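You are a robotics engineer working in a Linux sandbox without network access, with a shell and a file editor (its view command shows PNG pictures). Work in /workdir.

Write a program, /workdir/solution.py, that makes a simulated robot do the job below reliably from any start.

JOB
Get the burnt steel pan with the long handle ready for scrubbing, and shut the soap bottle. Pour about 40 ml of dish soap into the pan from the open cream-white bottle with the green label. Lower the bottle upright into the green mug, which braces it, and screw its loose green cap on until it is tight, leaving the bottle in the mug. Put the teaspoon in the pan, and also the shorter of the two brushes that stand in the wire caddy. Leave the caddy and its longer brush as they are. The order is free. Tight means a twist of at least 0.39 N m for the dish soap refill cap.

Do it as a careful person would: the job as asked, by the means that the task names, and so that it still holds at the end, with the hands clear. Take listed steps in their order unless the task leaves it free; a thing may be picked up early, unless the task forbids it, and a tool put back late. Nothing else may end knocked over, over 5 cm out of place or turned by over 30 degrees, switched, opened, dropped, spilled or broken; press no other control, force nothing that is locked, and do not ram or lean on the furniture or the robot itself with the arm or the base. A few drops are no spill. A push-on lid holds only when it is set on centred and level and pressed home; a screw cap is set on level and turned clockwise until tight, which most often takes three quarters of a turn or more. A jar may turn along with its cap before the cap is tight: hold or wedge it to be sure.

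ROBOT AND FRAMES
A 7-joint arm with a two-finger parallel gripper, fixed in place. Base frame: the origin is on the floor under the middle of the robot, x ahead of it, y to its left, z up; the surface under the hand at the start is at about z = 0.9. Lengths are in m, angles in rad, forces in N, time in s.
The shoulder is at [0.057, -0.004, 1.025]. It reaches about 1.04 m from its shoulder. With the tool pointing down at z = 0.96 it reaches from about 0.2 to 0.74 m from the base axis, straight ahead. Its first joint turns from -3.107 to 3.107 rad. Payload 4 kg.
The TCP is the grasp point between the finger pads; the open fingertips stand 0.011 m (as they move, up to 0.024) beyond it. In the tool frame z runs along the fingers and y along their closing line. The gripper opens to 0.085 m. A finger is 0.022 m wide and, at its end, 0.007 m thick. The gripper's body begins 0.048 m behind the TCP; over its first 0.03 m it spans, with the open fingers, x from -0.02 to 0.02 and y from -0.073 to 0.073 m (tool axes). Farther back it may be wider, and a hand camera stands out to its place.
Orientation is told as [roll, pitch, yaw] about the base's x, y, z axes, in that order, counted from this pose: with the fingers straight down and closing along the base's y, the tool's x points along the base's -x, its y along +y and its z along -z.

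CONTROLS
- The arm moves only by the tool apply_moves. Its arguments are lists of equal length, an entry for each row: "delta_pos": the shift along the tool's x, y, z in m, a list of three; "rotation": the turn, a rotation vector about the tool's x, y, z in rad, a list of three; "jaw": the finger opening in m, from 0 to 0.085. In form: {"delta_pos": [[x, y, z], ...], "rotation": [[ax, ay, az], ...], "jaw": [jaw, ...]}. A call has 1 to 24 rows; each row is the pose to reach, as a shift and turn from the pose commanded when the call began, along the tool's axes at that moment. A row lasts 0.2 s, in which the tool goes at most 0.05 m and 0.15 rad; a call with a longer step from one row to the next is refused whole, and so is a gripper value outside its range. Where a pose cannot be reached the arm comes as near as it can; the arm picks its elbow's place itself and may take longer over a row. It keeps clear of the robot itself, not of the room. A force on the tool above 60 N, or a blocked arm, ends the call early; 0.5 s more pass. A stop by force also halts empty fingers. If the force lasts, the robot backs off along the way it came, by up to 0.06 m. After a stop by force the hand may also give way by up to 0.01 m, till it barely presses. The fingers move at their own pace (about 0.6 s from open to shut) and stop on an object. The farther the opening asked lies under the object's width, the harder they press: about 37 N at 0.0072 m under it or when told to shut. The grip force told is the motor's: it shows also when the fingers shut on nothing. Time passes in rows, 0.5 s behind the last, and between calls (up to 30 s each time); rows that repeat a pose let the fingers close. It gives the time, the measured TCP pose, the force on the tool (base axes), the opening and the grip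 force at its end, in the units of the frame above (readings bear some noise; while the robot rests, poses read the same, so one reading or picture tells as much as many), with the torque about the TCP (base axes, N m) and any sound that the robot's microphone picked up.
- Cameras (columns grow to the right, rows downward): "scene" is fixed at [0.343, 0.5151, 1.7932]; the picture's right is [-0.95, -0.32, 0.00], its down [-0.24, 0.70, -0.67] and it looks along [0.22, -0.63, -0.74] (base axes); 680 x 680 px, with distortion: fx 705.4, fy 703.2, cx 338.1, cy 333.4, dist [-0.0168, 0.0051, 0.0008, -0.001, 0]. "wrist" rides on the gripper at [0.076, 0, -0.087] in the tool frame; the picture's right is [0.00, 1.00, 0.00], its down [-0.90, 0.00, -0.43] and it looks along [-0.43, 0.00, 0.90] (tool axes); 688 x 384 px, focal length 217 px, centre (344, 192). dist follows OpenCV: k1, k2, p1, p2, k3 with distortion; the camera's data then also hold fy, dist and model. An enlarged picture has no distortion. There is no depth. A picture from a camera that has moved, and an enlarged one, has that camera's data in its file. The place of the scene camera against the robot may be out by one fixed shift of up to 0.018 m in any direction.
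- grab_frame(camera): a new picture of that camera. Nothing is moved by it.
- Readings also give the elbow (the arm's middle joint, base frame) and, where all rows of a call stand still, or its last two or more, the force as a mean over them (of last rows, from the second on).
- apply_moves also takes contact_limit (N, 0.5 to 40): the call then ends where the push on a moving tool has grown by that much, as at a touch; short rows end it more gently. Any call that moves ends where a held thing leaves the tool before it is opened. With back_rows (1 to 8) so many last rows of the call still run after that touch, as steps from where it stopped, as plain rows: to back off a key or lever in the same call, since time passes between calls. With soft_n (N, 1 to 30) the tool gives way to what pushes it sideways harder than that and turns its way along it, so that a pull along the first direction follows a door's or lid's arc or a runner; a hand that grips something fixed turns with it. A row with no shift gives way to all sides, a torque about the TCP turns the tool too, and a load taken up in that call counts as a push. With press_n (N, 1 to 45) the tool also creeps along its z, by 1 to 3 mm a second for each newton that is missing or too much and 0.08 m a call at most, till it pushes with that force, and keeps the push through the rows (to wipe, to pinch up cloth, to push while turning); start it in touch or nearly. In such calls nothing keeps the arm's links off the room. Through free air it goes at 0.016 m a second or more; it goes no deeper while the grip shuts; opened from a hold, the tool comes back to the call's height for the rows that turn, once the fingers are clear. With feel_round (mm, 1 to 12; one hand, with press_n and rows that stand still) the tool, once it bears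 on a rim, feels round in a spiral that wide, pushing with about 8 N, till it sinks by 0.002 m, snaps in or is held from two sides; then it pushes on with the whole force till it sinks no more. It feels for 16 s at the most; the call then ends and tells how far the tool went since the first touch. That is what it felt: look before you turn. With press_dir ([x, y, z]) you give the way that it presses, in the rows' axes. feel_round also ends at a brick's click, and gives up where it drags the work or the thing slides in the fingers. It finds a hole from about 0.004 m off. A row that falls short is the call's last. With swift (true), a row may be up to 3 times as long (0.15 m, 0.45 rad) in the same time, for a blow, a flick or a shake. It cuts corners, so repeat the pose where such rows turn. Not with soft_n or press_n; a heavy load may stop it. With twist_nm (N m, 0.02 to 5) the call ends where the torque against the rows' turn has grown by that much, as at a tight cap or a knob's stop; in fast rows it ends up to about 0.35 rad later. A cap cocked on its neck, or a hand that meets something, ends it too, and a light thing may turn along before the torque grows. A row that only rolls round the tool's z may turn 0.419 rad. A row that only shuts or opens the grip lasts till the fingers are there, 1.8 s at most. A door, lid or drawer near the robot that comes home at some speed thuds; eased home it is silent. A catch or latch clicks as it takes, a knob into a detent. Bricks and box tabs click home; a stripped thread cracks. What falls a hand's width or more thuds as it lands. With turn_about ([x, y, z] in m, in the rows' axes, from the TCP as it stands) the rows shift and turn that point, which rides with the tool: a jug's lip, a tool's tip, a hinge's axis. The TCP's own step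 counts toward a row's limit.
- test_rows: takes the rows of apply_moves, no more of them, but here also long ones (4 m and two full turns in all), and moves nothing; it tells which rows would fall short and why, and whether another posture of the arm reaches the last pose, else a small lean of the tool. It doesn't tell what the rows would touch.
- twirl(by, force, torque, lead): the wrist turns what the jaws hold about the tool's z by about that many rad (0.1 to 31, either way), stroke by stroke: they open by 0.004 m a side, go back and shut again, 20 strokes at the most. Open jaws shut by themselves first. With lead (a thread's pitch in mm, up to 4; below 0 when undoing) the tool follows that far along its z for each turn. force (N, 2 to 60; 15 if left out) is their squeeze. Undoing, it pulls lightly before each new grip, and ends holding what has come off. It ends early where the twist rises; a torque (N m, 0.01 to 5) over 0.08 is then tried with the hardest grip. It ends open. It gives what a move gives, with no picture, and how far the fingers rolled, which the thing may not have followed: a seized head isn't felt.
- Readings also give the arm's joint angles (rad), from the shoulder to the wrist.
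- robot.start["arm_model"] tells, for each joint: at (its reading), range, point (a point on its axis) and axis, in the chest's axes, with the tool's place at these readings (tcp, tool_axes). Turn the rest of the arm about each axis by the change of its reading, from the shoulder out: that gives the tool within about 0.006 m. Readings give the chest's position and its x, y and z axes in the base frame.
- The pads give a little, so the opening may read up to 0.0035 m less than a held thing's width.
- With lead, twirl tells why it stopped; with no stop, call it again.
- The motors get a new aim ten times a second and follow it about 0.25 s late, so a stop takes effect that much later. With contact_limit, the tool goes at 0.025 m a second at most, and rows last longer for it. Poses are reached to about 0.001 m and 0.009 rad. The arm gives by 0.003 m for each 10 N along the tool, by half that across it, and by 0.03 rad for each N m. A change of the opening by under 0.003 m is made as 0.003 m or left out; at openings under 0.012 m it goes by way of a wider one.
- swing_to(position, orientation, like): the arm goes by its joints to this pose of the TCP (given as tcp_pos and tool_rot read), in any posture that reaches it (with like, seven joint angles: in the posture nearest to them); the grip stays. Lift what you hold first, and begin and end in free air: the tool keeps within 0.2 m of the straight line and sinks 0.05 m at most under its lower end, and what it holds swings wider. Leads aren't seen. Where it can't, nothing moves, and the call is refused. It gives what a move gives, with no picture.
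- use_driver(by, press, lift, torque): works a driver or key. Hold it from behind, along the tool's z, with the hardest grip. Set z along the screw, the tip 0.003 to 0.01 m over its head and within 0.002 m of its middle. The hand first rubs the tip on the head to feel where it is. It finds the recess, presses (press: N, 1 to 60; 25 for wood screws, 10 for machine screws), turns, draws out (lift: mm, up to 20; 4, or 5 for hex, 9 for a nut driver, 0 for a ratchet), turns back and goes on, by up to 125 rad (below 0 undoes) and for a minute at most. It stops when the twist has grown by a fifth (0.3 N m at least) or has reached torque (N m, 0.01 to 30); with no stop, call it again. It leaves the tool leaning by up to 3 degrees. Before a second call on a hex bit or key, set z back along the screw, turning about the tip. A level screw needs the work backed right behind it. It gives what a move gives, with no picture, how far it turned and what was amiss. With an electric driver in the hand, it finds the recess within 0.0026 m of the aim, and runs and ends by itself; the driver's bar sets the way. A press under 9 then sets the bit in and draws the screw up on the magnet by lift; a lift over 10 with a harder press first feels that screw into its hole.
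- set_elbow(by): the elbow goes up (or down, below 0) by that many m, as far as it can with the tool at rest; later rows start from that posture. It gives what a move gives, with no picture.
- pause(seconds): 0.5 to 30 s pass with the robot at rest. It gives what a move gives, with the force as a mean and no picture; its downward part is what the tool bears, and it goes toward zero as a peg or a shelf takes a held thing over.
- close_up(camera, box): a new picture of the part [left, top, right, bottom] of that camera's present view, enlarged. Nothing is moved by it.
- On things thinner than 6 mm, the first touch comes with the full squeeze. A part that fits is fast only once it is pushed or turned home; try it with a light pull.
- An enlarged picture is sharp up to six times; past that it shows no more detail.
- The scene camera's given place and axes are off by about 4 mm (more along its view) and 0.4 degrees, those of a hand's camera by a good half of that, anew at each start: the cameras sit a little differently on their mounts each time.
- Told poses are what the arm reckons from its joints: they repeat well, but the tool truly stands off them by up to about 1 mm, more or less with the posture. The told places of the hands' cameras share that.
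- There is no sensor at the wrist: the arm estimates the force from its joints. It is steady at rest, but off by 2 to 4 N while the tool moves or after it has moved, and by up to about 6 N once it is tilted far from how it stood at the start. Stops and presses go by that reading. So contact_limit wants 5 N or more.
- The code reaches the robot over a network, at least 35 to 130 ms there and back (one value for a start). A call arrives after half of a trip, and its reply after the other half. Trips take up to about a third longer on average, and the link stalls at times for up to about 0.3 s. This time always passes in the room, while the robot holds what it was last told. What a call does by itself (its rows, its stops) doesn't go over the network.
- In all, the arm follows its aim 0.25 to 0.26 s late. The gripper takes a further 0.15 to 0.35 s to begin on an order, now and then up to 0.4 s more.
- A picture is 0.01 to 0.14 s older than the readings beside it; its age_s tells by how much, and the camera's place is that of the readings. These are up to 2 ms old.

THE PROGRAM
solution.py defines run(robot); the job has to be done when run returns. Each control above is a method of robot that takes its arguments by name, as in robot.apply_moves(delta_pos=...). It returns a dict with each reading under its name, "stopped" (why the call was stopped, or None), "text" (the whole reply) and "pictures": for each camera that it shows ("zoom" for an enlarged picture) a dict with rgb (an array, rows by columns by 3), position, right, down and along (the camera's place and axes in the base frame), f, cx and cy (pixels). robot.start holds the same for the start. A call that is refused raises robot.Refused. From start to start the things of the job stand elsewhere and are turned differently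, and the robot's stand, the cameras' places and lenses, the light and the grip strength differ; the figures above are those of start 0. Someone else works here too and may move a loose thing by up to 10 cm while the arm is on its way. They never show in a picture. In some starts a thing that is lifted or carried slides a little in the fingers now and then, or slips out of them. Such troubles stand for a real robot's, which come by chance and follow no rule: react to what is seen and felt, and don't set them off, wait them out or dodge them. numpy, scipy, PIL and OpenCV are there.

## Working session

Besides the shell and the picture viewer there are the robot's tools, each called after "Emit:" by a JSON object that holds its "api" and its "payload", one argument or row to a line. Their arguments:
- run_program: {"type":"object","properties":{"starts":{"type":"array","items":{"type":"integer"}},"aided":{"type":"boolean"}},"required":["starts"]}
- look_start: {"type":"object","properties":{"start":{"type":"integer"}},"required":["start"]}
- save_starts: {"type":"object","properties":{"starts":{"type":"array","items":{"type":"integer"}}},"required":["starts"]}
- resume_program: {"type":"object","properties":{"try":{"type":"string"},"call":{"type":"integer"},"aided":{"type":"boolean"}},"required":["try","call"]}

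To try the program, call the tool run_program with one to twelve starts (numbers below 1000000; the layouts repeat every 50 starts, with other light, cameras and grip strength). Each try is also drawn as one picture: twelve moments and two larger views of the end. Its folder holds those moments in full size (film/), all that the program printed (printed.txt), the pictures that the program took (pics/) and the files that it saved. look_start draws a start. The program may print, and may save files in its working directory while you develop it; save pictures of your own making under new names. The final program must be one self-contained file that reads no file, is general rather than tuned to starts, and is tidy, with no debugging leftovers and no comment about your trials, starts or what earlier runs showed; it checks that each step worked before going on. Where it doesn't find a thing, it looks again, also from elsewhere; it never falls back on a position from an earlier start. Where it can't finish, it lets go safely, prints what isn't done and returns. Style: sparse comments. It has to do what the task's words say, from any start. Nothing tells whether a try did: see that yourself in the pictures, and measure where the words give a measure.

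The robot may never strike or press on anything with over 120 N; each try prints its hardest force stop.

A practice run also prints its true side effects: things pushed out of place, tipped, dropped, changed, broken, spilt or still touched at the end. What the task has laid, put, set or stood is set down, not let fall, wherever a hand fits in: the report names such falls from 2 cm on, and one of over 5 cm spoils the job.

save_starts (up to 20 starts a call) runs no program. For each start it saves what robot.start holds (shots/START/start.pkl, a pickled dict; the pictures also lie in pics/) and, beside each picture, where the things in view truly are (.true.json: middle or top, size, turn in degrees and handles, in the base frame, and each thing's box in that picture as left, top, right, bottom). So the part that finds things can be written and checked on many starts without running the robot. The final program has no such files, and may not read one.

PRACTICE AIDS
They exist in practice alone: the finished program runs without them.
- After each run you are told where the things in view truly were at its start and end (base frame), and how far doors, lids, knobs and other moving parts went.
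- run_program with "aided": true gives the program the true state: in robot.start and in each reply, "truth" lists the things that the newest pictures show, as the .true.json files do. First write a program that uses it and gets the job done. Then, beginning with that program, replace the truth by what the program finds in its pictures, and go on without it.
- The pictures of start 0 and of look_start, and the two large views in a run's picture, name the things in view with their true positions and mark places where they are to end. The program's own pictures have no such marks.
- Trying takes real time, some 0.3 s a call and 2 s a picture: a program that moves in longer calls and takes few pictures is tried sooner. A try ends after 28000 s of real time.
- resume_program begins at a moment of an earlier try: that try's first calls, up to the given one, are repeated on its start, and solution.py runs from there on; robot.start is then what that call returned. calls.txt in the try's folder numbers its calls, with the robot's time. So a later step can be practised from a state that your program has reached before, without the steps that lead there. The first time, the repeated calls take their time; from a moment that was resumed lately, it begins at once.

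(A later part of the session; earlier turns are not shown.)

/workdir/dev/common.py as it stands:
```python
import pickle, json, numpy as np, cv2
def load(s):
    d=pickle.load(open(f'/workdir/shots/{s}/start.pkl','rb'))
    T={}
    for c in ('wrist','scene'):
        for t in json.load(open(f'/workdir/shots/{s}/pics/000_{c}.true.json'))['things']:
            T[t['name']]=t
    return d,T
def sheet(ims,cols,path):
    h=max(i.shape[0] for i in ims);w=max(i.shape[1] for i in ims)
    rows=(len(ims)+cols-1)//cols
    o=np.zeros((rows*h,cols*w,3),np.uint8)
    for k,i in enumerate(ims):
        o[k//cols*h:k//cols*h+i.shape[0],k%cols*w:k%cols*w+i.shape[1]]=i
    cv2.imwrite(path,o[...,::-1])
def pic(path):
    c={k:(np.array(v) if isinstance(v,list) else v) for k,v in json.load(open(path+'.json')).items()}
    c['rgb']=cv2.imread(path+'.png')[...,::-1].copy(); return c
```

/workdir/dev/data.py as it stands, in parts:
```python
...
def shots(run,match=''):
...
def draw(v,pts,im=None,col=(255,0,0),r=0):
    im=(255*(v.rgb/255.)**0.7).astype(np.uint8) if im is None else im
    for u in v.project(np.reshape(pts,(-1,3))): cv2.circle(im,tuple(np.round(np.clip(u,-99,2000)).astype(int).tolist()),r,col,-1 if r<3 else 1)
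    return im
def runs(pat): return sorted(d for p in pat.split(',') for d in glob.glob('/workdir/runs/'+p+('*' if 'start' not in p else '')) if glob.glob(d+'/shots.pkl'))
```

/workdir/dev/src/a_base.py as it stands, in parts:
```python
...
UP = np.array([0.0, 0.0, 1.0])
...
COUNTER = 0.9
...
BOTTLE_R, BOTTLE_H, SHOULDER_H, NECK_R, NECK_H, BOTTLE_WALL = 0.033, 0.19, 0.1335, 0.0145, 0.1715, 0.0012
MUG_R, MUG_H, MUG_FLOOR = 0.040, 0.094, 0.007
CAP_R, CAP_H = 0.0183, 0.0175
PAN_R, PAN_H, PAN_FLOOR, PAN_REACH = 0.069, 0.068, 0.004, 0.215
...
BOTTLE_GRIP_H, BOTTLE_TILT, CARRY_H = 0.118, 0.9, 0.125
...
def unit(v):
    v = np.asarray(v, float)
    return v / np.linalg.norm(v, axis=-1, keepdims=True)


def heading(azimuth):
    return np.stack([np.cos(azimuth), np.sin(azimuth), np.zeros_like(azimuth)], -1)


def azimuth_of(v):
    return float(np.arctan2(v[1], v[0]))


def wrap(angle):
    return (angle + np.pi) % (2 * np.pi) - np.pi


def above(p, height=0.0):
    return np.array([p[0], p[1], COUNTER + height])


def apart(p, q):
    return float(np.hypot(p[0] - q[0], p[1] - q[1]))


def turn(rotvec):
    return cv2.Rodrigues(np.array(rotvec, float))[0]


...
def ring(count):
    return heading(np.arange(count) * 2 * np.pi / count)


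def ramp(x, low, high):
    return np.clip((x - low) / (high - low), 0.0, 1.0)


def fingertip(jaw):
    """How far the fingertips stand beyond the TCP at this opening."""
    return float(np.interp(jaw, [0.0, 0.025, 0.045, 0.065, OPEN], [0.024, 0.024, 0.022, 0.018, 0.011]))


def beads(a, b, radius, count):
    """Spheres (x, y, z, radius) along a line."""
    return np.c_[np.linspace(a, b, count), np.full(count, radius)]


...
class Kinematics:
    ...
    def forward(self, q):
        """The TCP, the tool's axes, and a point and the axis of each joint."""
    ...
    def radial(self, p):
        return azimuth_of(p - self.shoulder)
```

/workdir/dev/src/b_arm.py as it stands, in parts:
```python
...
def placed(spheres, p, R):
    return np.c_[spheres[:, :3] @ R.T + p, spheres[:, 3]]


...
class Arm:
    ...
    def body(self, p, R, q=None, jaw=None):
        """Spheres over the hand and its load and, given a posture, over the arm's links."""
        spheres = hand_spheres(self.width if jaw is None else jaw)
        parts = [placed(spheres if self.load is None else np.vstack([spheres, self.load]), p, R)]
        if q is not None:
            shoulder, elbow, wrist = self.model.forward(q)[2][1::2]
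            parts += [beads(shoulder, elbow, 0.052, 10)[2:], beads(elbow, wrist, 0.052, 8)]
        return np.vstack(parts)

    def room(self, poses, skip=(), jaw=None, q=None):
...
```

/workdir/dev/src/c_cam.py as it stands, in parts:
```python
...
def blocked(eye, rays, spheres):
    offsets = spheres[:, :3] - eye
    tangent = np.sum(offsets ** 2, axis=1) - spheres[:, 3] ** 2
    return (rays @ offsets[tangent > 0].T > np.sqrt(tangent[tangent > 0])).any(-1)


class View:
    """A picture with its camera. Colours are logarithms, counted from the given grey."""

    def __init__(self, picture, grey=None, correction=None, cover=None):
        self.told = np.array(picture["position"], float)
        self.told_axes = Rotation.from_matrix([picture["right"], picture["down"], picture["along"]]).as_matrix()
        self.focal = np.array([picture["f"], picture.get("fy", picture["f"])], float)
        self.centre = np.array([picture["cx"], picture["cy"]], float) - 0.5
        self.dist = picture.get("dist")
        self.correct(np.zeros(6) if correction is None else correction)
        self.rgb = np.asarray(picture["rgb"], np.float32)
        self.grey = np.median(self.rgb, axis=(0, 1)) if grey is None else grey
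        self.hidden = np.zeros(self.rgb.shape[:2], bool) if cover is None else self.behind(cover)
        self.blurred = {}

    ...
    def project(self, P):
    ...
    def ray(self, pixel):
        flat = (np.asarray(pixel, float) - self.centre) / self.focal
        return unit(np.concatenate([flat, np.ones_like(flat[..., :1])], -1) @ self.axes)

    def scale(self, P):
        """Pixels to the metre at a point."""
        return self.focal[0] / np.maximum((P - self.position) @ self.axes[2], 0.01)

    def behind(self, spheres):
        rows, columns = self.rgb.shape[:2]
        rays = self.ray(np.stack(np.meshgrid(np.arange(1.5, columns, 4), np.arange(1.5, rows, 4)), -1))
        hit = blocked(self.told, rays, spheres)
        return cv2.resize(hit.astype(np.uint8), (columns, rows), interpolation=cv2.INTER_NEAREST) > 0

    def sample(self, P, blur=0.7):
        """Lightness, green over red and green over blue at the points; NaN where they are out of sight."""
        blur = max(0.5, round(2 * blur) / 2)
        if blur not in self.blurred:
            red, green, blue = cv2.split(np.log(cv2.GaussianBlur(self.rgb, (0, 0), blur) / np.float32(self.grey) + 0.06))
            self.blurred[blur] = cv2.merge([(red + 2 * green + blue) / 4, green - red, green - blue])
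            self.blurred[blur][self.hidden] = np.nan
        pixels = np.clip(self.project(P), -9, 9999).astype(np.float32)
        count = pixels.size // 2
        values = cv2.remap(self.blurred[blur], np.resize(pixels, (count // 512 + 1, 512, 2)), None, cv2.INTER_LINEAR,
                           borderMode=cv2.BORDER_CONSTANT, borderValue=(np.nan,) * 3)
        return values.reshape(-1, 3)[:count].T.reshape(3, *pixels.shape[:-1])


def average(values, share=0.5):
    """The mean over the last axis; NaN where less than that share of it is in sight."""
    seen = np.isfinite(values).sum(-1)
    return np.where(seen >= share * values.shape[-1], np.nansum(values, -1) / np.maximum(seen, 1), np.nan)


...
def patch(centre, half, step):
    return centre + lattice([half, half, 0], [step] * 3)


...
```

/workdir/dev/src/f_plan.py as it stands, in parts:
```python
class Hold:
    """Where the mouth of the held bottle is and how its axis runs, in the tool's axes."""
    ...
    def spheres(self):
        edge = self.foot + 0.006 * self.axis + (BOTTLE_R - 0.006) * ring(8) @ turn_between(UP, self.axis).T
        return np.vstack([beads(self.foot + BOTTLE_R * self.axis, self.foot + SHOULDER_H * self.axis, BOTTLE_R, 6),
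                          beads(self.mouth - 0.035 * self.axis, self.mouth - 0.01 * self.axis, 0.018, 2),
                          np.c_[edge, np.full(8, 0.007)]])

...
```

View /workdir/view/a.png

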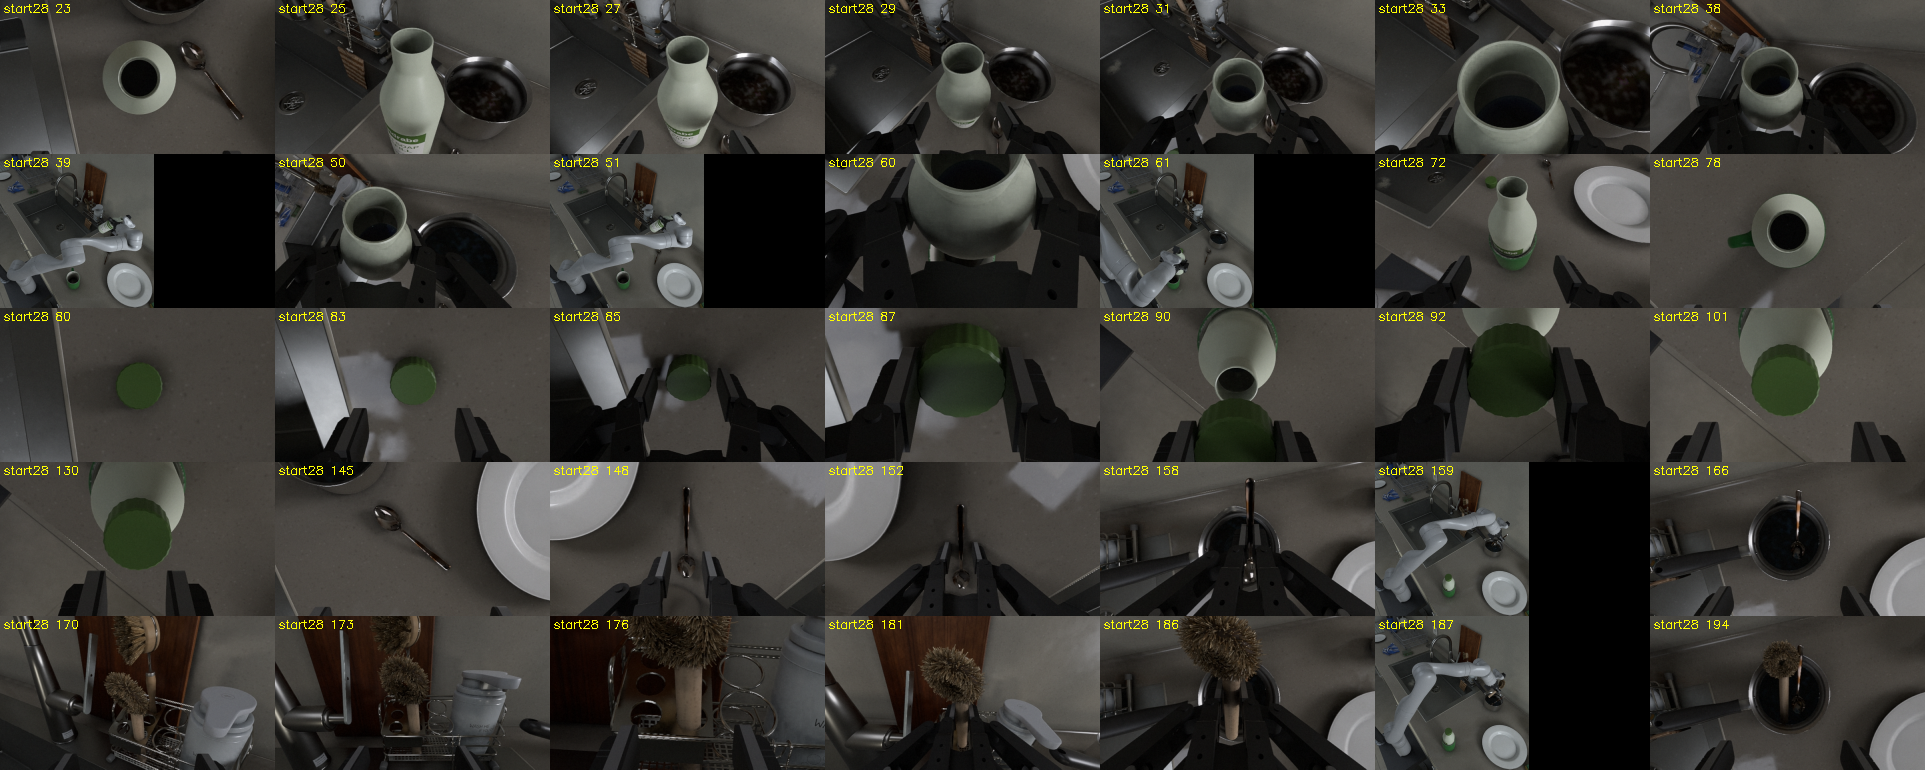

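```bash
cd /workdir/dev; cat > r1.py <<'E'
from data import *
ims=[]
for r in runs('025_start35,025_start22,025_start7'):
    for s in shots(r,'outlook'):
        v=View(s.pic,None,None,s.cover)
        X,Y=np.meshgrid(np.arange(1.0,0.1,-0.002),np.arange(0.35,-0.6,-0.002),indexing='ij')
        P=np.stack([X,Y,0*X+0.9],-1)
        u=v.project(P).astype(np.float32)
        im=cv2.remap(np.where(v.hidden[...,None],0,s.pic['rgb']).astype(np.uint8),u,None,cv2.INTER_LINEAR)
        ims.append((255*(im/255.)**0.7).astype(np.uint8))
        c=v.sample(s.at['cap']+0.05*ring(40))
        print(s.run,v.grey,np.nanmedian(c,axis=1).round(2))
sheet(ims,4,'/workdir/view/a.png')
E
python r1.py 2>/dev/null
```

```text
025_start22 [65. 63. 54.] [ 0.45 -0.02 -0.03]
025_start22 [70. 67. 59.] [ 0.33 -0.01  0.  ]
025_start22 [93. 90. 80.] [ 0.16 -0.01  0.01]
025_start22 [72. 69. 58.] [ 0.31 -0.   -0.04]
025_start35 [71. 68. 60.] [ 0.45  0.   -0.04]
025_start35 [73. 70. 64.] [ 0.39 -0.   -0.01]
025_start35 [86. 82. 73.] [ 0.32  0.   -0.03]
025_start35 [73. 69. 62.] [ 0.51  0.01 -0.02]
025_start7 [78. 74. 65.] [ 0.38 -0.01 -0.03]
025_start7 [70. 66. 60.] [ 0.37 -0.    0.  ]
025_start7 [92. 86. 76.] [ 0.22  0.   -0.02]
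025_start7 [68. 64. 58.] [ 0.43 -0.01  0.01]
```

View /workdir/view/a.png

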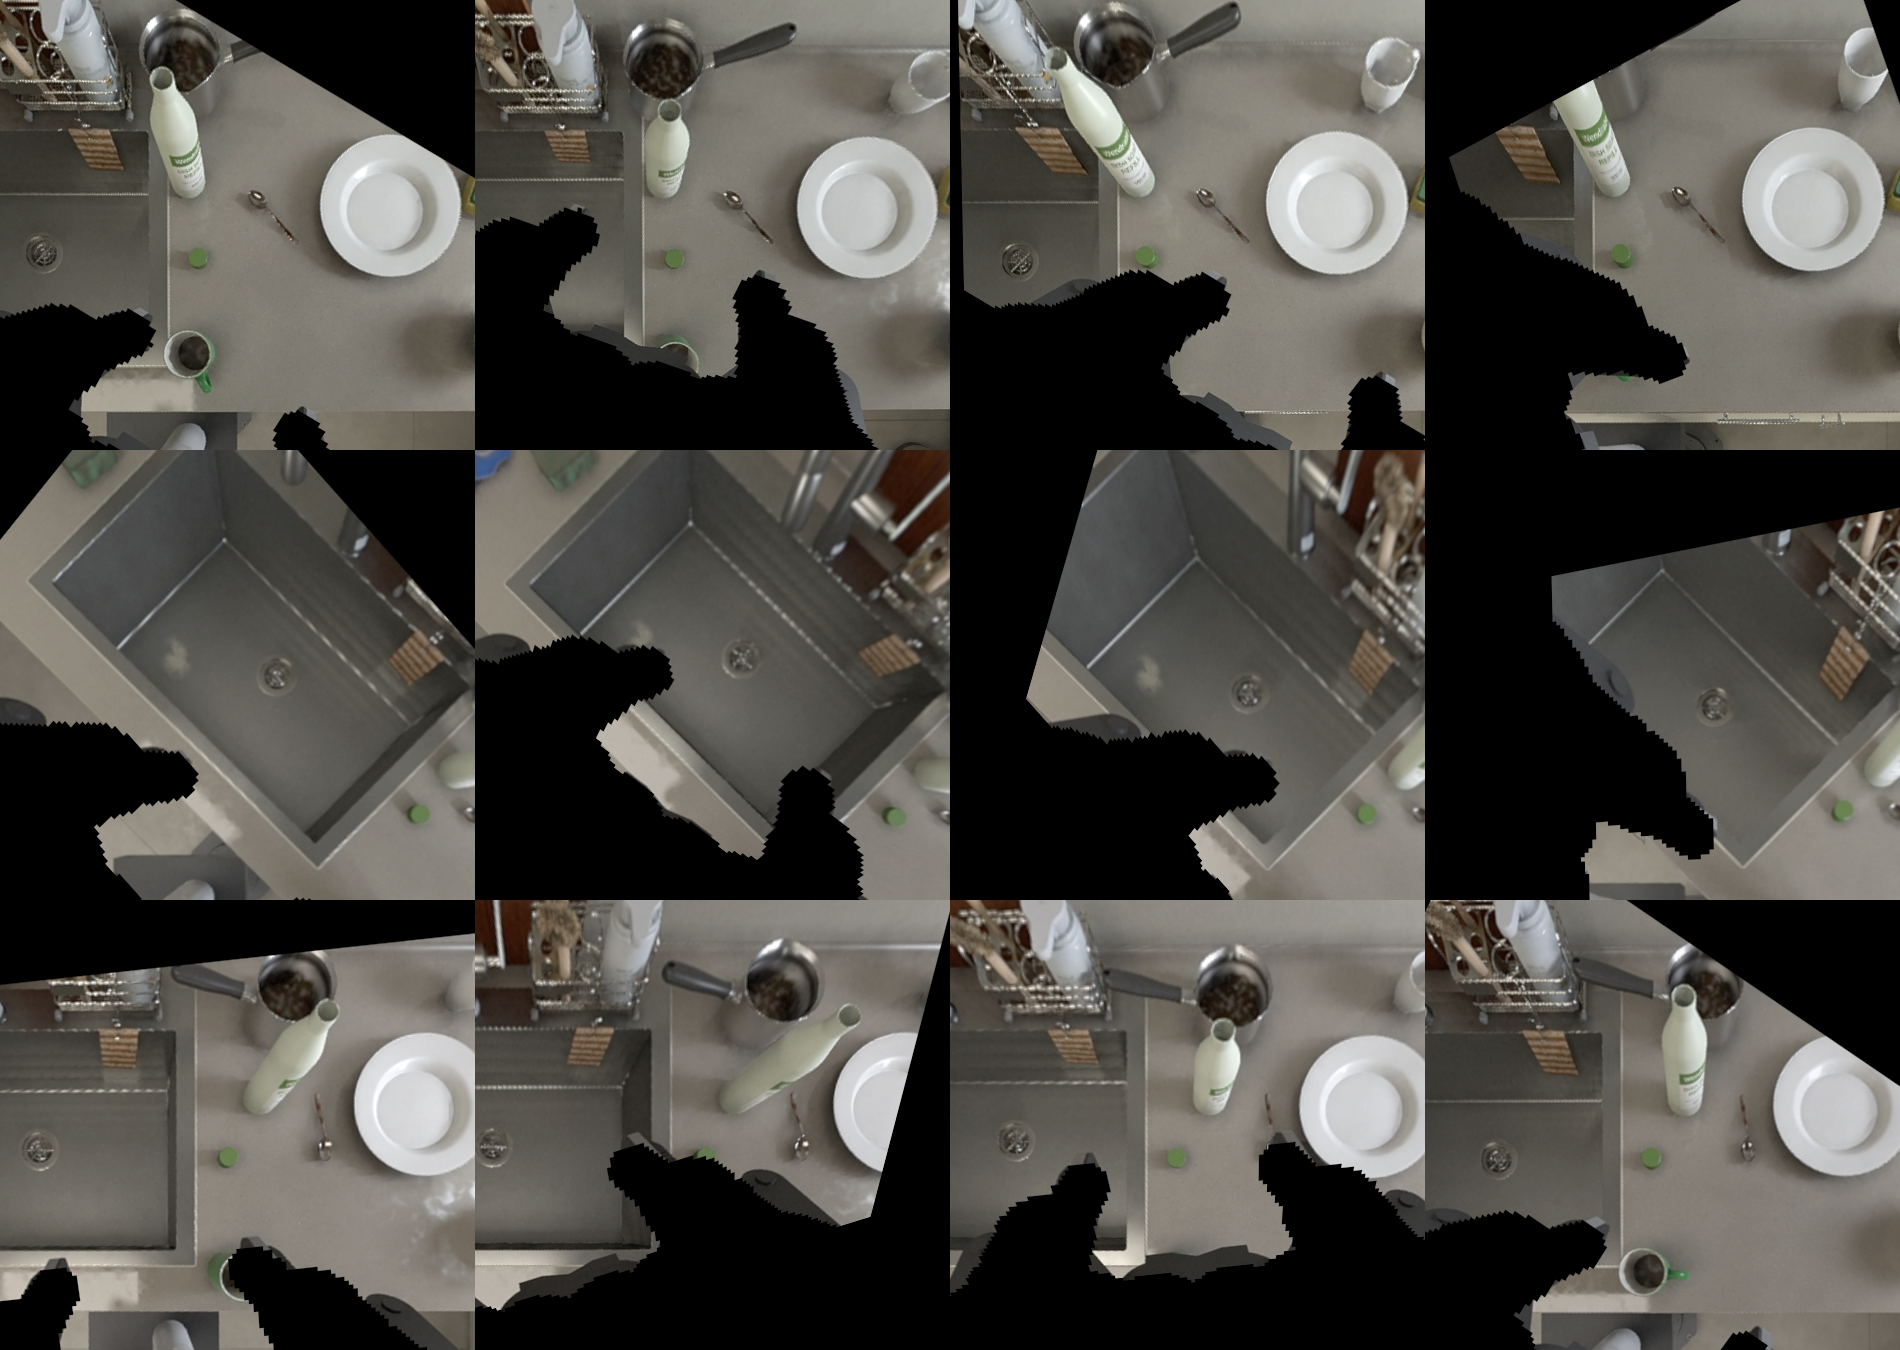

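```bash
cd /workdir/dev; cat > r2.py <<'E'
from data import *
def hand_blocks(jaw):
    half,tip=jaw/2,fingertip(jaw)
    plates=[(0.012,[(half-0.0005,tip+0.0015),(half+0.009,tip+0.0015),(half+0.018,tip-0.04),(half-0.0005,tip-0.04)]),
            (0.021,[(half+0.002,tip-0.036),(half+0.022,tip-0.036),(half+0.034,tip-0.056),(0.045,-0.1),(0.0,-0.075)]),
            (0.040,[(0,-0.064),(0.022,-0.064),(0.04,-0.085),(0,-0.085)])]
    return [np.array([[x,side*y,z] for x in (-w,w) for y,z in corners]) for w,corners in plates for side in (-1,1)]
ims=[]
for r in runs('025_start3,025_start28'):
    S=[s for s in shots(r,'outlook|brush/frame|close_in:cap|close_in:spoon|held_cap')]
    for s in [S[0],S[5],S[6],S[-2],S[-1]][:5]:
        v=View(s.pic);im=(255*(v.rgb/255.)**0.5).astype(np.uint8)
        for b in hand_blocks(s.gripper_width):
            u=v.project(b@s.R.T+s.p);cv2.polylines(im,[cv2.convexHull(np.clip(u,-9999,9999).round().astype(np.int32))],True,(255,0,0))
        ims.append(cv2.resize(im,None,fx=.68,fy=.68,interpolation=cv2.INTER_AREA))
sheet(ims[:8],4,'/workdir/view/a.png')
E
python r2.py
```

```text
(no output)
```

View /workdir/view/a.png

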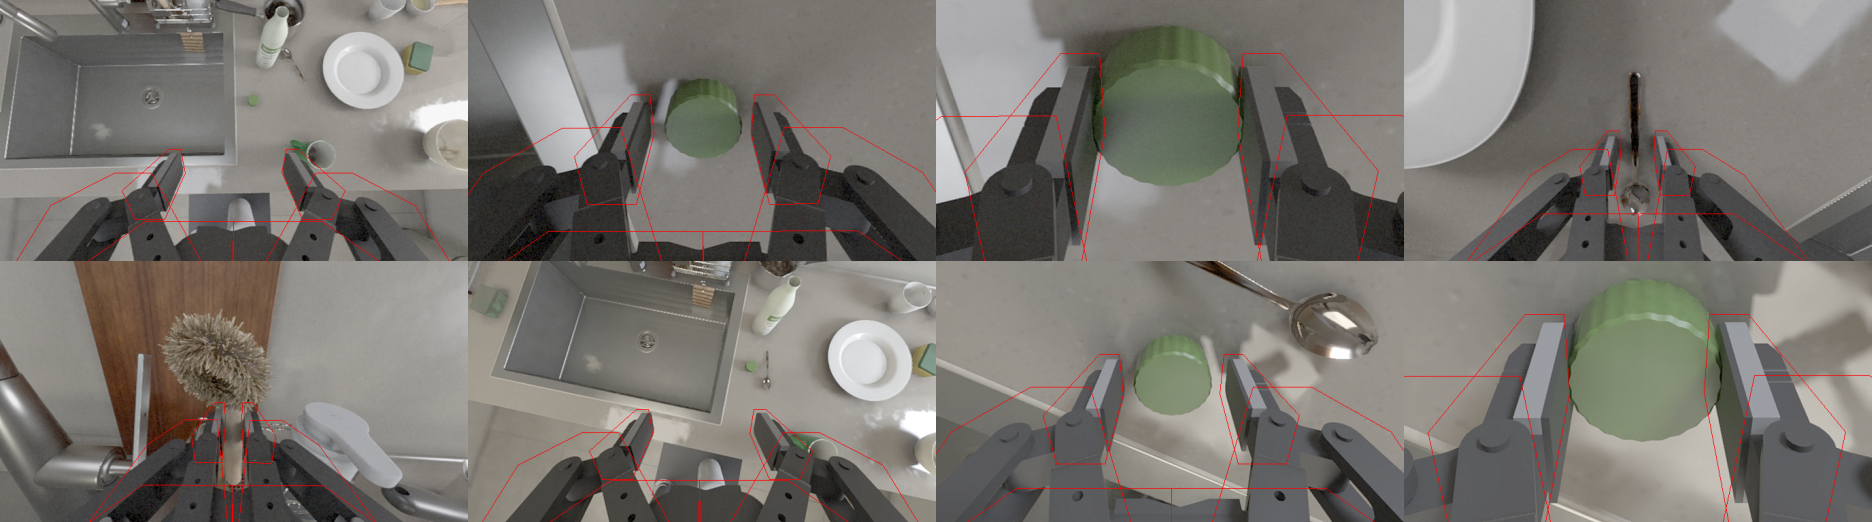

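```bash
cd /workdir/dev; python - <<'E'
import re
s=open('src/c_cam.py').read()
s=s.replace('''class View:
    """A picture with its camera. Colours are logarithms, counted from the given grey."""

    def __init__(self, picture, grey=None, correction=None, cover=None):''','''def hand_blocks(jaw):
    """Corners of convex blocks that hold the parts of the gripper which its own camera sees."""
    half, tip = jaw / 2, fingertip(jaw)
    plates = ((0.012, [(half, tip + 0.0015), (half + 0.009, tip + 0.0015), (half + 0.018, tip - 0.04), (half, tip - 0.04)]),
              (0.021, [(half + 0.002, tip - 0.036), (half + 0.022, tip - 0.036), (half + 0.034, tip - 0.056),
                       (0.045, -0.1), (0.0, -0.075)]),
              (0.040, [(0.0, -0.064), (0.022, -0.064), (0.04, -0.085), (0.0, -0.085)]))
    return [np.array([[x, side * y, z] for x in (-depth, depth) for y, z in corners])
            for depth, corners in plates for side in (-1, 1)]


class View:
    """A picture with its camera. Colours are logarithms, counted from the given grey."""

    def __init__(self, picture, grey=None, correction=None):''')
s=s.replace('''        self.grey = np.median(self.rgb, axis=(0, 1)) if grey is None else grey
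        self.hidden = np.zeros(self.rgb.shape[:2], bool) if cover is None else self.behind(cover)
''','''        self.grey = np.median(self.rgb, axis=(0, 1)) + 1 if grey is None else grey
        self.hidden = np.zeros(self.rgb.shape[:2], np.uint8)
''')
s=s.replace('''    def behind(self, spheres):
        rows, columns = self.rgb.shape[:2]
        rays = self.ray(np.stack(np.meshgrid(np.arange(1.5, columns, 4), np.arange(1.5, rows, 4)), -1))
        hit = blocked(self.told, rays, spheres)
        return cv2.resize(hit.astype(np.uint8), (columns, rows), interpolation=cv2.INTER_NEAREST) > 0
''','''    def hide(self, spheres, blocks=()):
        rows, columns = self.hidden.shape
        rays = self.ray(np.stack(np.meshgrid(np.arange(1.5, columns, 4), np.arange(1.5, rows, 4)), -1))
        hit = blocked(self.position, rays, spheres).astype(np.uint8)
        self.hidden = cv2.resize(hit, (columns, rows), interpolation=cv2.INTER_NEAREST)
        for block in blocks:
            cv2.fillConvexPoly(self.hidden, cv2.convexHull(np.clip(self.project(block), -2e4, 2e4).astype(np.int32)), 1)
''')
s=s.replace("self.blurred[blur][self.hidden] = np.nan","self.blurred[blur][self.hidden > 0] = np.nan")
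open('src/c_cam.py','w').write(s)
s=open('src/b_arm.py').read()
s=s.replace('''        if q is not None:
            shoulder, elbow, wrist = self.model.forward(q)[2][1::2]
            parts += [beads(shoulder, elbow, 0.052, 10)[2:], beads(elbow, wrist, 0.052, 8)]
        return np.vstack(parts)
''','''        if q is not None:
            shoulder, elbow, wrist = self.model.forward(q)[2][1::2]
            parts += [beads(shoulder, elbow, 0.052, 10)[2:], beads(elbow, wrist, 0.052, 8)]
        return np.vstack(parts)
''')
E
cat >> data.py <<'E'
_g={}
def greys(run):
    if run not in _g:
        _g[run]=np.mean([np.median(s.pic['rgb'],axis=(0,1))+1 for s in shots('/workdir/runs/'+run,'outlook')],0)
    return _g[run]
def mk(s,corr=None,masked=True):
    v=View(s.pic,None if s.cam=='scene' else greys(s.run),corr)
    if not masked: return v
    if s.cam=='scene': v.hide(s.cover)
    else:
        sp=np.zeros((0,4))
        if 0.06<s.gripper_width<0.07: sp=placed(Hold((BOTTLE_H-BOTTLE_GRIP_H)*Hold.SQUARE,Hold.SQUARE).spheres(),s.p,s.R)
        v.hide(sp,[b@s.R.T+s.p for b in hand_blocks(s.gripper_width)])
    return v
E
cat > r3.py <<'E'
from data import *
ims=[]
for r in runs('025_start3,025_start28,025_start40'):
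    S=[s for s in shots(r,'brush/close_up|brush/lay/find')]
    for s in S:
        v=mk(s);v.sample(np.zeros(3),1.0);c=np.nan_to_num(v.blurred[1.0])
        im=(255*(v.rgb/255.)**0.6).astype(np.uint8)
        h=above(s.at['caddy']);draw(v,[h+z*UP for z in (0.072,0.1,0.12,0.153)],im,r=2)
        ch=np.clip(np.stack([-c[...,1]*300,c[...,2]*300,c[...,0]*80+100],-1),0,255).astype(np.uint8)
        ims.append(np.vstack([im[:,110:-110]]) if s is not S[1] else np.hstack([im[:,227:-227],ch[:,227:-227]]))
sheet(ims,4,'/workdir/view/a.png')
E
python r3.py
```

```text
(no output)
```

View /workdir/view/a.png

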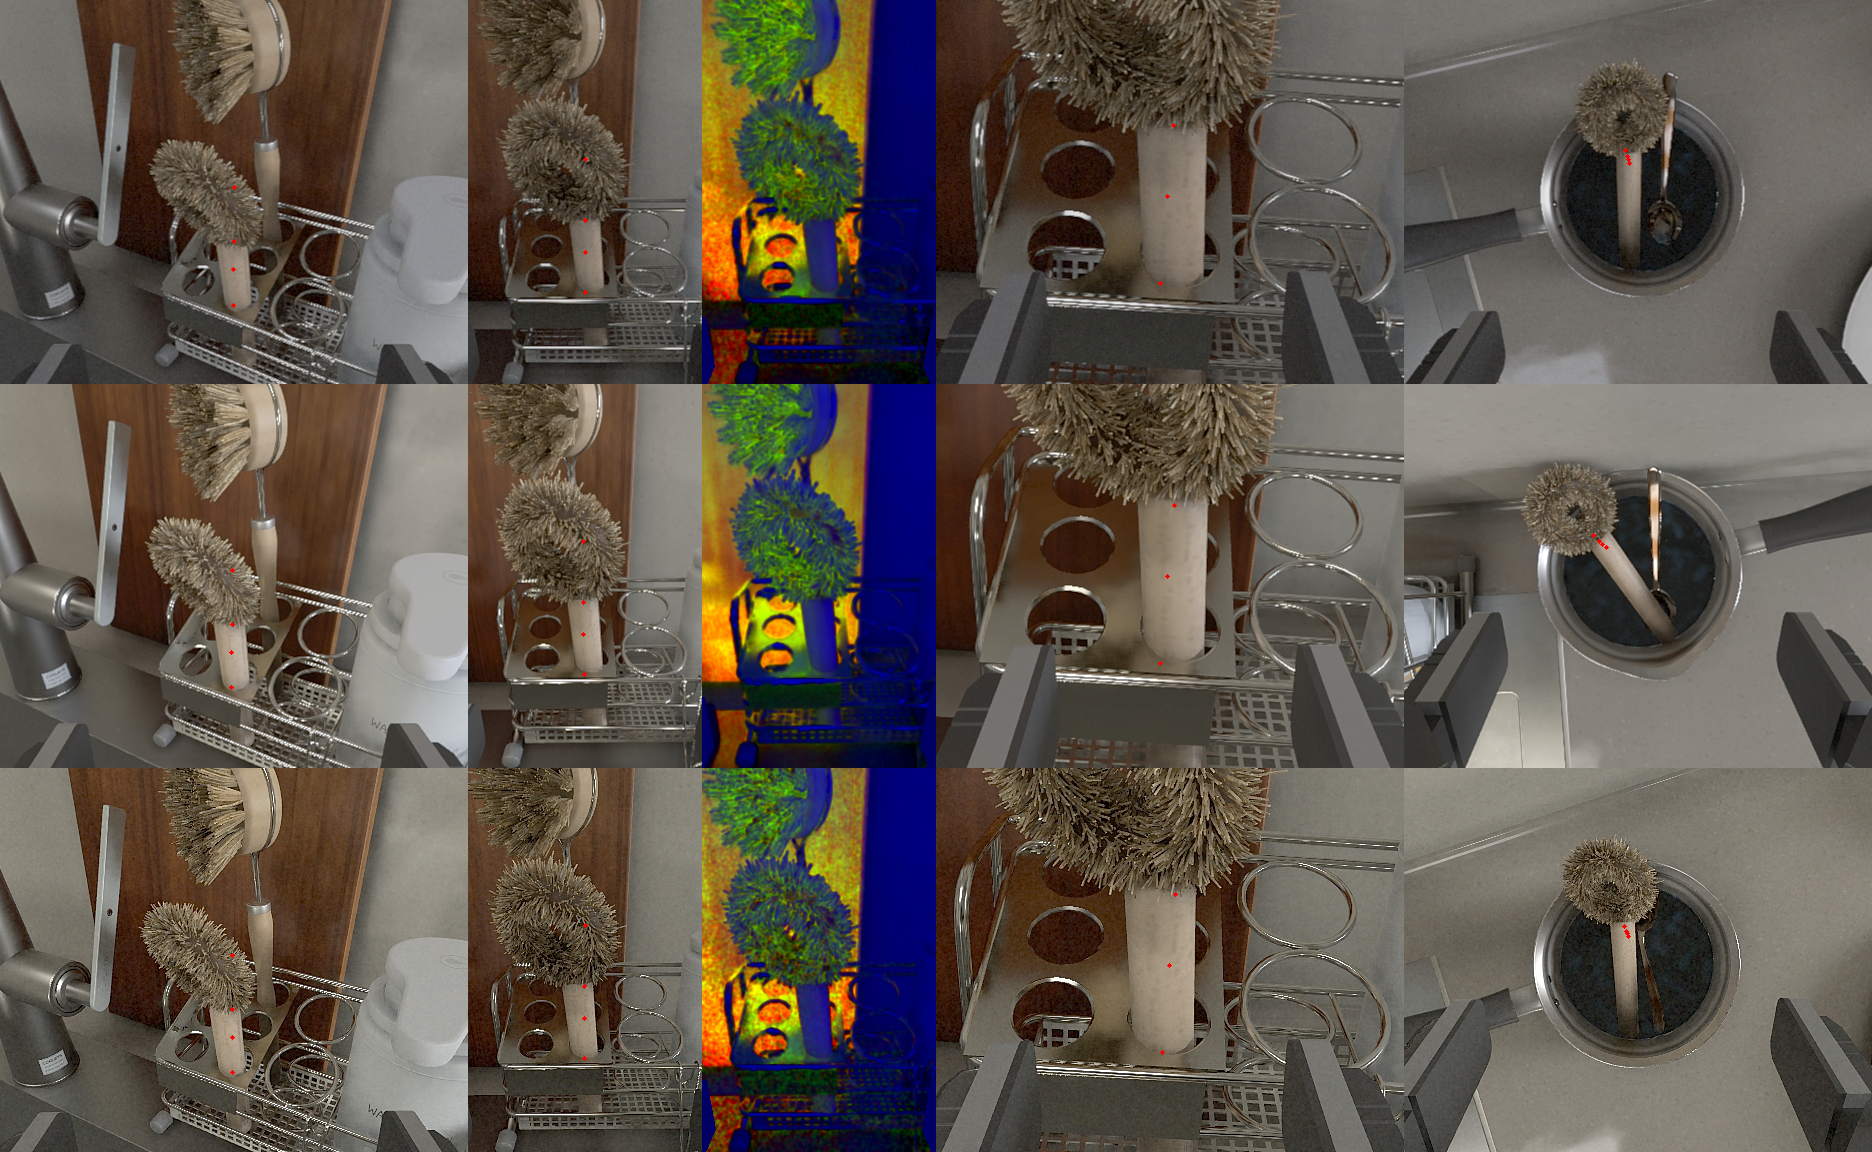

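```bash
cd /workdir/dev; grep -h "brush\[" /workdir/runs/025_start{3,28,40}/log.txt | awk 'END{print}' | cut -c1-250; for r in 3 28 40; do grep -o "brush\[[^]]*\] y[-0-9]* t[0-9]*" /workdir/runs/025_start$r/log.txt | tail -1; grep -o "spoon\[[^]]*\] y[-0-9]* t[0-9]*" /workdir/runs/025_start$r/log.txt | tail -1;grep -o "pan\[[^]]*\] y[-0-9]* t[0-9]*" /workdir/runs/025_start$r/log.txt | tail -1; done
cat > src/d_a_score.py <<'E'


def disc(radius):
    return np.vstack([np.zeros((1, 3)), 0.5 * radius * ring(5), radius * ring(10)])


def flanks(view, places, axis=UP):
    """Unit vectors that run across both the axis and the line of sight."""
    return unit(np.cross(axis, places - view.position) + 1e-9)


def middle_value(values):
    """The median over the last axis of what is in sight."""
    rank = np.isfinite(values).sum(-1, keepdims=True) // 2
    return np.take_along_axis(np.sort(values, -1), rank, -1)


def green(lightness, over_red, over_blue):
    return np.minimum(over_red, 0.7 * over_blue + 0.05)


def mug_green(lightness, over_red, over_blue):
    return ramp(over_red, 0.25, 0.5) * ramp(over_blue, 0.1, 0.3) * ramp(over_red - over_blue, -0.15, 0.0)


def cream(lightness, over_red, over_blue):
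    return 0.3 * lightness + np.minimum(over_red, 0.14) + 0.7 * np.minimum(over_blue, 0.07)


def tan(lightness, over_red, over_blue):
    return ramp(over_blue - over_red, 0.12, 0.3) * ramp(-over_red, 0.02, 0.08) * ramp(over_red, -0.5, -0.33)


def mug_score(view, places):
    """A green wall under an opening that is light at its edge and dark at its floor."""
    out, to = ring(12), view.position - places
    wall = places[:, None, None] + MUG_R * 0.95 * out + np.array([0.02, 0.05, 0.075])[:, None, None] * UP
    shown = (to @ out.T - MUG_R) / np.linalg.norm(to, axis=1, keepdims=True)
    glaze = average(np.where(shown > 0.6 * shown.max(1, keepdims=True), mug_green(*view.sample(wall)).mean(1), np.nan), 0.15)
    inside = view.sample(places[:, None] + (MUG_H - 0.004) * UP + 0.032 * out)
    beside = places[:, None] + 0.05 * UP + np.array([-0.056, 0.056])[:, None] * flanks(view, places)[:, None]
    bare = 1 - average(ramp(green(*inside), 0.1, 0.4)) - 0.4 * np.nan_to_num(average(mug_green(*view.sample(beside))))
    floor = average(view.sample(places[:, None] + 0.02 * UP + disc(0.012))[0])
    handle = np.nan_to_num(mug_green(*view.sample(places[:, None] + 0.07 * UP + 0.058 * ring(36)))).max(1)
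    well = average(ramp(inside[0] - floor[:, None], 0.15, 0.6)) ** 2 * handle
    slant = ramp(shown.max(1), 0.1, 0.25)
    return bare * (np.where(slant > 0, slant * glaze, 0) + np.where(slant < 1, (1 - slant) * well, 0))


def bottle_score(view, places):
    """A light, faintly green shape of the bottle's outline."""
    heights = np.linspace(0.01, 0.18, 9)
    radii = np.interp(heights, [SHOULDER_H, NECK_H], [BOTTLE_R, NECK_R])[:, None]
    axis, across = places[:, None] + heights[:, None] * UP, flanks(view, places)[:, None]
    inner, outer = (view.sample(np.concatenate([axis + gap * across, axis - gap * across], 1))
                    for gap in (0.6 * radii, radii + 0.013))
    tinted = ramp(inner[1], 0.02, 0.07) * ramp(inner[2], -0.11, -0.04)
    return average(tinted * ramp(cream(*inner) - cream(*outer), 0.0, 0.15), 0.6)


def cap_score(view, places):
    """A yellowish green spot with no green round it."""
    centres = places[:, None] + CAP_H / 2 * UP
    inner, outer = view.sample(centres + disc(0.012)), green(*view.sample(centres + 0.033 * ring(12)))
    ground = np.clip(middle_value(outer), -0.05, 0.1)
    spot = ramp(green(*inner) - ground, 0.04, 0.16) * ramp(inner[2] - inner[1], -0.2, -0.05)
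    return average(spot) * (1 - average(ramp(outer - ground, 0.06, 0.2), 0.2)) ** 2


def pan_score(view, places):
    """A burnt floor, seen through the rim, that is darker than what lies round the pan."""
    floor = places[:, None] + PAN_FLOOR * UP + np.vstack([disc(0.035), 0.054 * ring(16)])
    share = (PAN_H - PAN_FLOOR) / (view.position[2] - floor[..., 2:])
    passing = floor + share * (view.position - floor) - places[:, None]
    lightness, over_red, _ = view.sample(floor, 0.002 * view.scale(places.mean(0)).clip(0, 2000))
    lightness[np.hypot(passing[..., 0], passing[..., 1]) > PAN_R - 0.005] = np.nan
    outer = view.sample(places[:, None] + PAN_H * UP + (PAN_R + 0.014) * ring(20))[0]
    burnt = ramp(middle_value(outer) - lightness, 0.25, 0.7) * ramp(over_red, -0.6, -0.4)
    return average(burnt, 0.2) * average(ramp(outer - middle_value(lightness), 0.2, 0.5), 0.3)


def handle_score(view, pan, azimuths):
    """A black bar that stands out from the pan toward each azimuth."""
    reach = np.linspace(0.105, PAN_REACH - 0.015, 10)[:, None]
    line = pan + reach * heading(azimuths)[:, None] + (0.052 + 0.19 * reach) * UP
    across = 0.021 * flanks(view, line, heading(azimuths)[:, None])
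    left, bar, right = (view.sample(line + side * across)[0] for side in (-1, 0, 1))
    return average(ramp(left - bar, 0.05, 0.4) / 2 + ramp(right - bar, 0.05, 0.4) / 2) ** 2


def brush_score(view, places):
    """A tan tuft that ends at the short brush's height, on an upright pale handle."""
    head, across = places + BRUSH_HEAD_H * UP, flanks(view, places)
    plane = np.stack([across, flanks(view, head, across), 0 * across], 1)
    tuft, around = (average(tan(*view.sample(head[:, None] + shape @ plane))) for shape in (disc(0.016), 0.043 * ring(12)))
    stem = places[:, None] + np.array([0.085, 0.1, 0.115])[:, None] * UP
    wood = [tan(*colour) * ramp(colour[0], -0.5, 0.0) for colour in
            (view.sample(stem + gap * across[:, None]) for gap in (-0.008, 0, 0.008))]
    return tuft * (1 - around) * (0.4 + 0.6 * average(np.max(wood, 0)))


def agreed(score, views, *args):
    """A score over several views, counted a little lower where few of them see the place."""
    scores = np.array([score(view, *args) for view in views])
    return np.nansum(scores, 0) / (np.isfinite(scores).sum(0) + 0.15 * (len(views) - 1) + 1e-9)


def counter_map(view, centre, half, step):
    """The counter round a point, as if seen from straight above."""
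    places = patch(centre, half, step)
    side = round(np.sqrt(len(places)))
    return view.sample(places.reshape(side, side, 3), 0.4 * step * view.scale(centre).clip(0, 4000))


def oddness(view, centre, half, step):
    """How much each point of the counter differs from the plain surface round it."""
    colour = counter_map(view, centre, half, step)
    unseen = np.isnan(colour[0])
    nearest = tuple(ndimage.distance_transform_edt(unseen, return_distances=False, return_indices=True))
    levels = np.clip(np.nan_to_num(np.dstack([layer[nearest] for layer in colour])) * 50 + 150, 0, 255).astype(np.uint8)
    plain = cv2.medianBlur(levels, 2 * round(0.022 / step) + 1)
    change = np.abs(levels - plain.astype(np.float32)) @ [0.02, 0.03, 0.03]
    return np.where(unseen, np.nan, ramp(change, 0.1, 0.4))


def spoon_spot(views, centre, half, step, azimuths):
    """The best match of a spoon's shape round a point: its middle, the azimuth of its bowl, and the score."""
    centre = above(centre, 0.006)
    odd = average(np.dstack([oddness(view, centre, half + 0.1, step) for view in views]), 1e-3)
    seen, odd = np.isfinite(odd).astype(np.float32), np.nan_to_num(odd).astype(np.float32)
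    border, offsets = round(0.1 / step), patch(0, 0.1, step)
    best = (0, 0.0, -1.0)
    for azimuth in azimuths:
        along, across = (offsets @ turn(azimuth * UP)).T[:2].reshape(2, 2 * border + 1, -1)
        oval, across = np.hypot((along - 0.048) / 0.022, across / 0.0145), np.abs(across)
        shaft = (along > -0.068) & (along < 0.022)
        zones = ((shaft & (across < 0.003), 0.5), (oval < 0.9, 0.5), (shaft & (np.abs(across - 0.014) < 0.004), 0.1),
                 ((np.abs(oval - 1.55) < 0.25) & (along > 0.03), 0.1), ((np.abs(np.abs(along) - 0.086) < 0.012) & (across < 0.004), 0.1))
        means = []
        for zone, unknown in zones:
            kernel = (zone / zone.sum()).astype(np.float32)
            total, share = (cv2.filter2D(layer, -1, kernel)[border:-border, border:-border] for layer in (odd, seen))
            means.append((total + 0.08 * unknown) / (share + 0.08))
        handle, bowl, sides, halo, ends = means
        scores = np.sqrt(np.maximum(handle - sides, 0) * (np.maximum(bowl - halo, 0) + 0.5 * handle) / 1.5) - 0.5 * ends
        if scores.max() > best[2]:
            best = (scores.argmax(), float(azimuth), float(scores.max()))
    return above(patch(centre, half, step)[best[0]]), best[1], best[2]


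def edge_direction(views, centre):
    """The azimuth, to a quarter turn, of the long straight edges on the counter."""
    angles, votes = np.radians(np.arange(0, 180, 0.5)), np.zeros(360)
    for view in views:
        slopes = np.nan_to_num(np.gradient(counter_map(view, centre, 0.5, 0.003)[0]))
        rows, columns = np.nonzero(np.hypot(*slopes) > 0.03)
        normals = np.arctan2(slopes[1], slopes[0])[rows, columns]
        for k, angle in enumerate(angles):
            fits = np.abs(np.sin(normals - angle)) < 0.15
            votes[k] += np.sum(np.bincount((rows[fits] * np.cos(angle) + columns[fits] * np.sin(angle) + 500.3).astype(int) // 2) ** 2.0)
    return float(angles[votes.reshape(2, -1).sum(0).argmax()])
E
sed -i 's/^BRUSH_R, BRUSH_GRIP_H, BRUSH_FOOT = .*/BRUSH_R, BRUSH_GRIP_H, BRUSH_HEAD_H, BRUSH_FOOT = 0.0085, 0.10, 0.153, 0.078/' src/a_base.py
cat > tc.py <<'E'
from data import *
import warnings;warnings.simplefilter('error')
for r in runs(sys.argv[1]):
    S=list(shots(r,'survey'));V=[mk(s) for s in S];W=[v for v,s in zip(V,S) if s.cam!='scene'];s=S[-1]
    sh=s.arm.model.shoulder;sc=V[-1];ahead=s.arm.model.radial(sc.position+sc.axes[2]*(COUNTER-sc.position[2])/sc.axes[2,2])
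    P=patch(above(sh),0.95,0.01);d=np.hypot(*(P-sh).T[:2]);P=P[(d>0.12)&(d<0.95)&((P-sh)@heading(ahead)>-0.35*d)]
    o=s.run+' ';t0=time.time()
    for n,f,vs in (('mug',mug_score,V),('bottle',bottle_score,V),('cap',cap_score,W),('pan',pan_score,V),('caddy',brush_score,W)):
        x=agreed(f,vs,P);k=x.argmax();e=np.hypot(*(P-s.at[n]).T[:2])
        o+='%s %2.0f %.2f/%.2f | '%(n,1000*e[k],x[e<0.03].max(),x[e>0.06].max())
        if n=='pan':
            A=np.radians(np.arange(0,360,3.));x=agreed(handle_score,W,P[k],A);e=np.abs(wrap(A-s.facing[n]));o+='h %.0f %.2f/%.2f | '%(np.degrees(e[x.argmax()]),x.max(),x[e>0.4].max())
    t1=time.time()
    p,a,x=spoon_spot(W,sh+0.45*heading(ahead-0.3),0.501,0.003,np.radians(np.arange(0,360,6.)))
    o+='spoon %.0f %.0f %.2f |'%(1000*apart(p,s.at['spoon']),np.degrees(wrap(a-s.facing['spoon'])),x);t2=time.time()
    a=edge_direction(W,above(sh+0.45*heading(ahead)))
    print(o,'dir %.1f'%np.degrees(wrap(4*(a-azimuth_of(s.inward)))/4),'t %.0f %.0f %.0f'%(t1-t0,t2-t1,time.time()-t2))
E
python tc.py 025
```

```text
232 363.7 apply_moves brush/lay/release/grip p[0.8218, -0.2426, 0.9765] w0.0348 F[0.1, -1.2, 0.3]   pan[0.814, -0.175, 0.949] y90 t0 spoon[0.81, -0.259, 0.94] y-11 t36 brush[0.824, -0.24, 0.96] y104 t60
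brush[0.838, -0.043, 0.963] y167 t66
spoon[0.838, -0.073, 0.942] y179 t35
pan[0.842, -0.135, 0.949] y-80 t0
brush[0.774, -0.142, 0.957] y126 t64
spoon[0.774, -0.171, 0.946] y170 t41
pan[0.763, -0.075, 0.949] y90 t0
brush[0.824, -0.24, 0.96] y104 t60
spoon[0.81, -0.259, 0.94] y-11 t36
pan[0.814, -0.175, 0.949] y90 t0
025_start14 mug  2 0.68/0.30 | bottle  3 0.58/0.27 | cap  0 0.90/0.40 | pan  4 0.86/0.49 | h 3 0.81/0.10 | caddy 17 0.32/0.27 | spoon 2 0 0.66 | dir 0.0 t 2 6 1
025_start22 mug  8 0.58/0.15 | bottle  4 0.47/0.22 | cap  0 0.90/0.36 | pan 15 0.77/0.67 | h 1 0.77/0.17 | caddy 156 0.31/0.42 | spoon 6 -3 0.70 | dir 0.0 t 3 7 1
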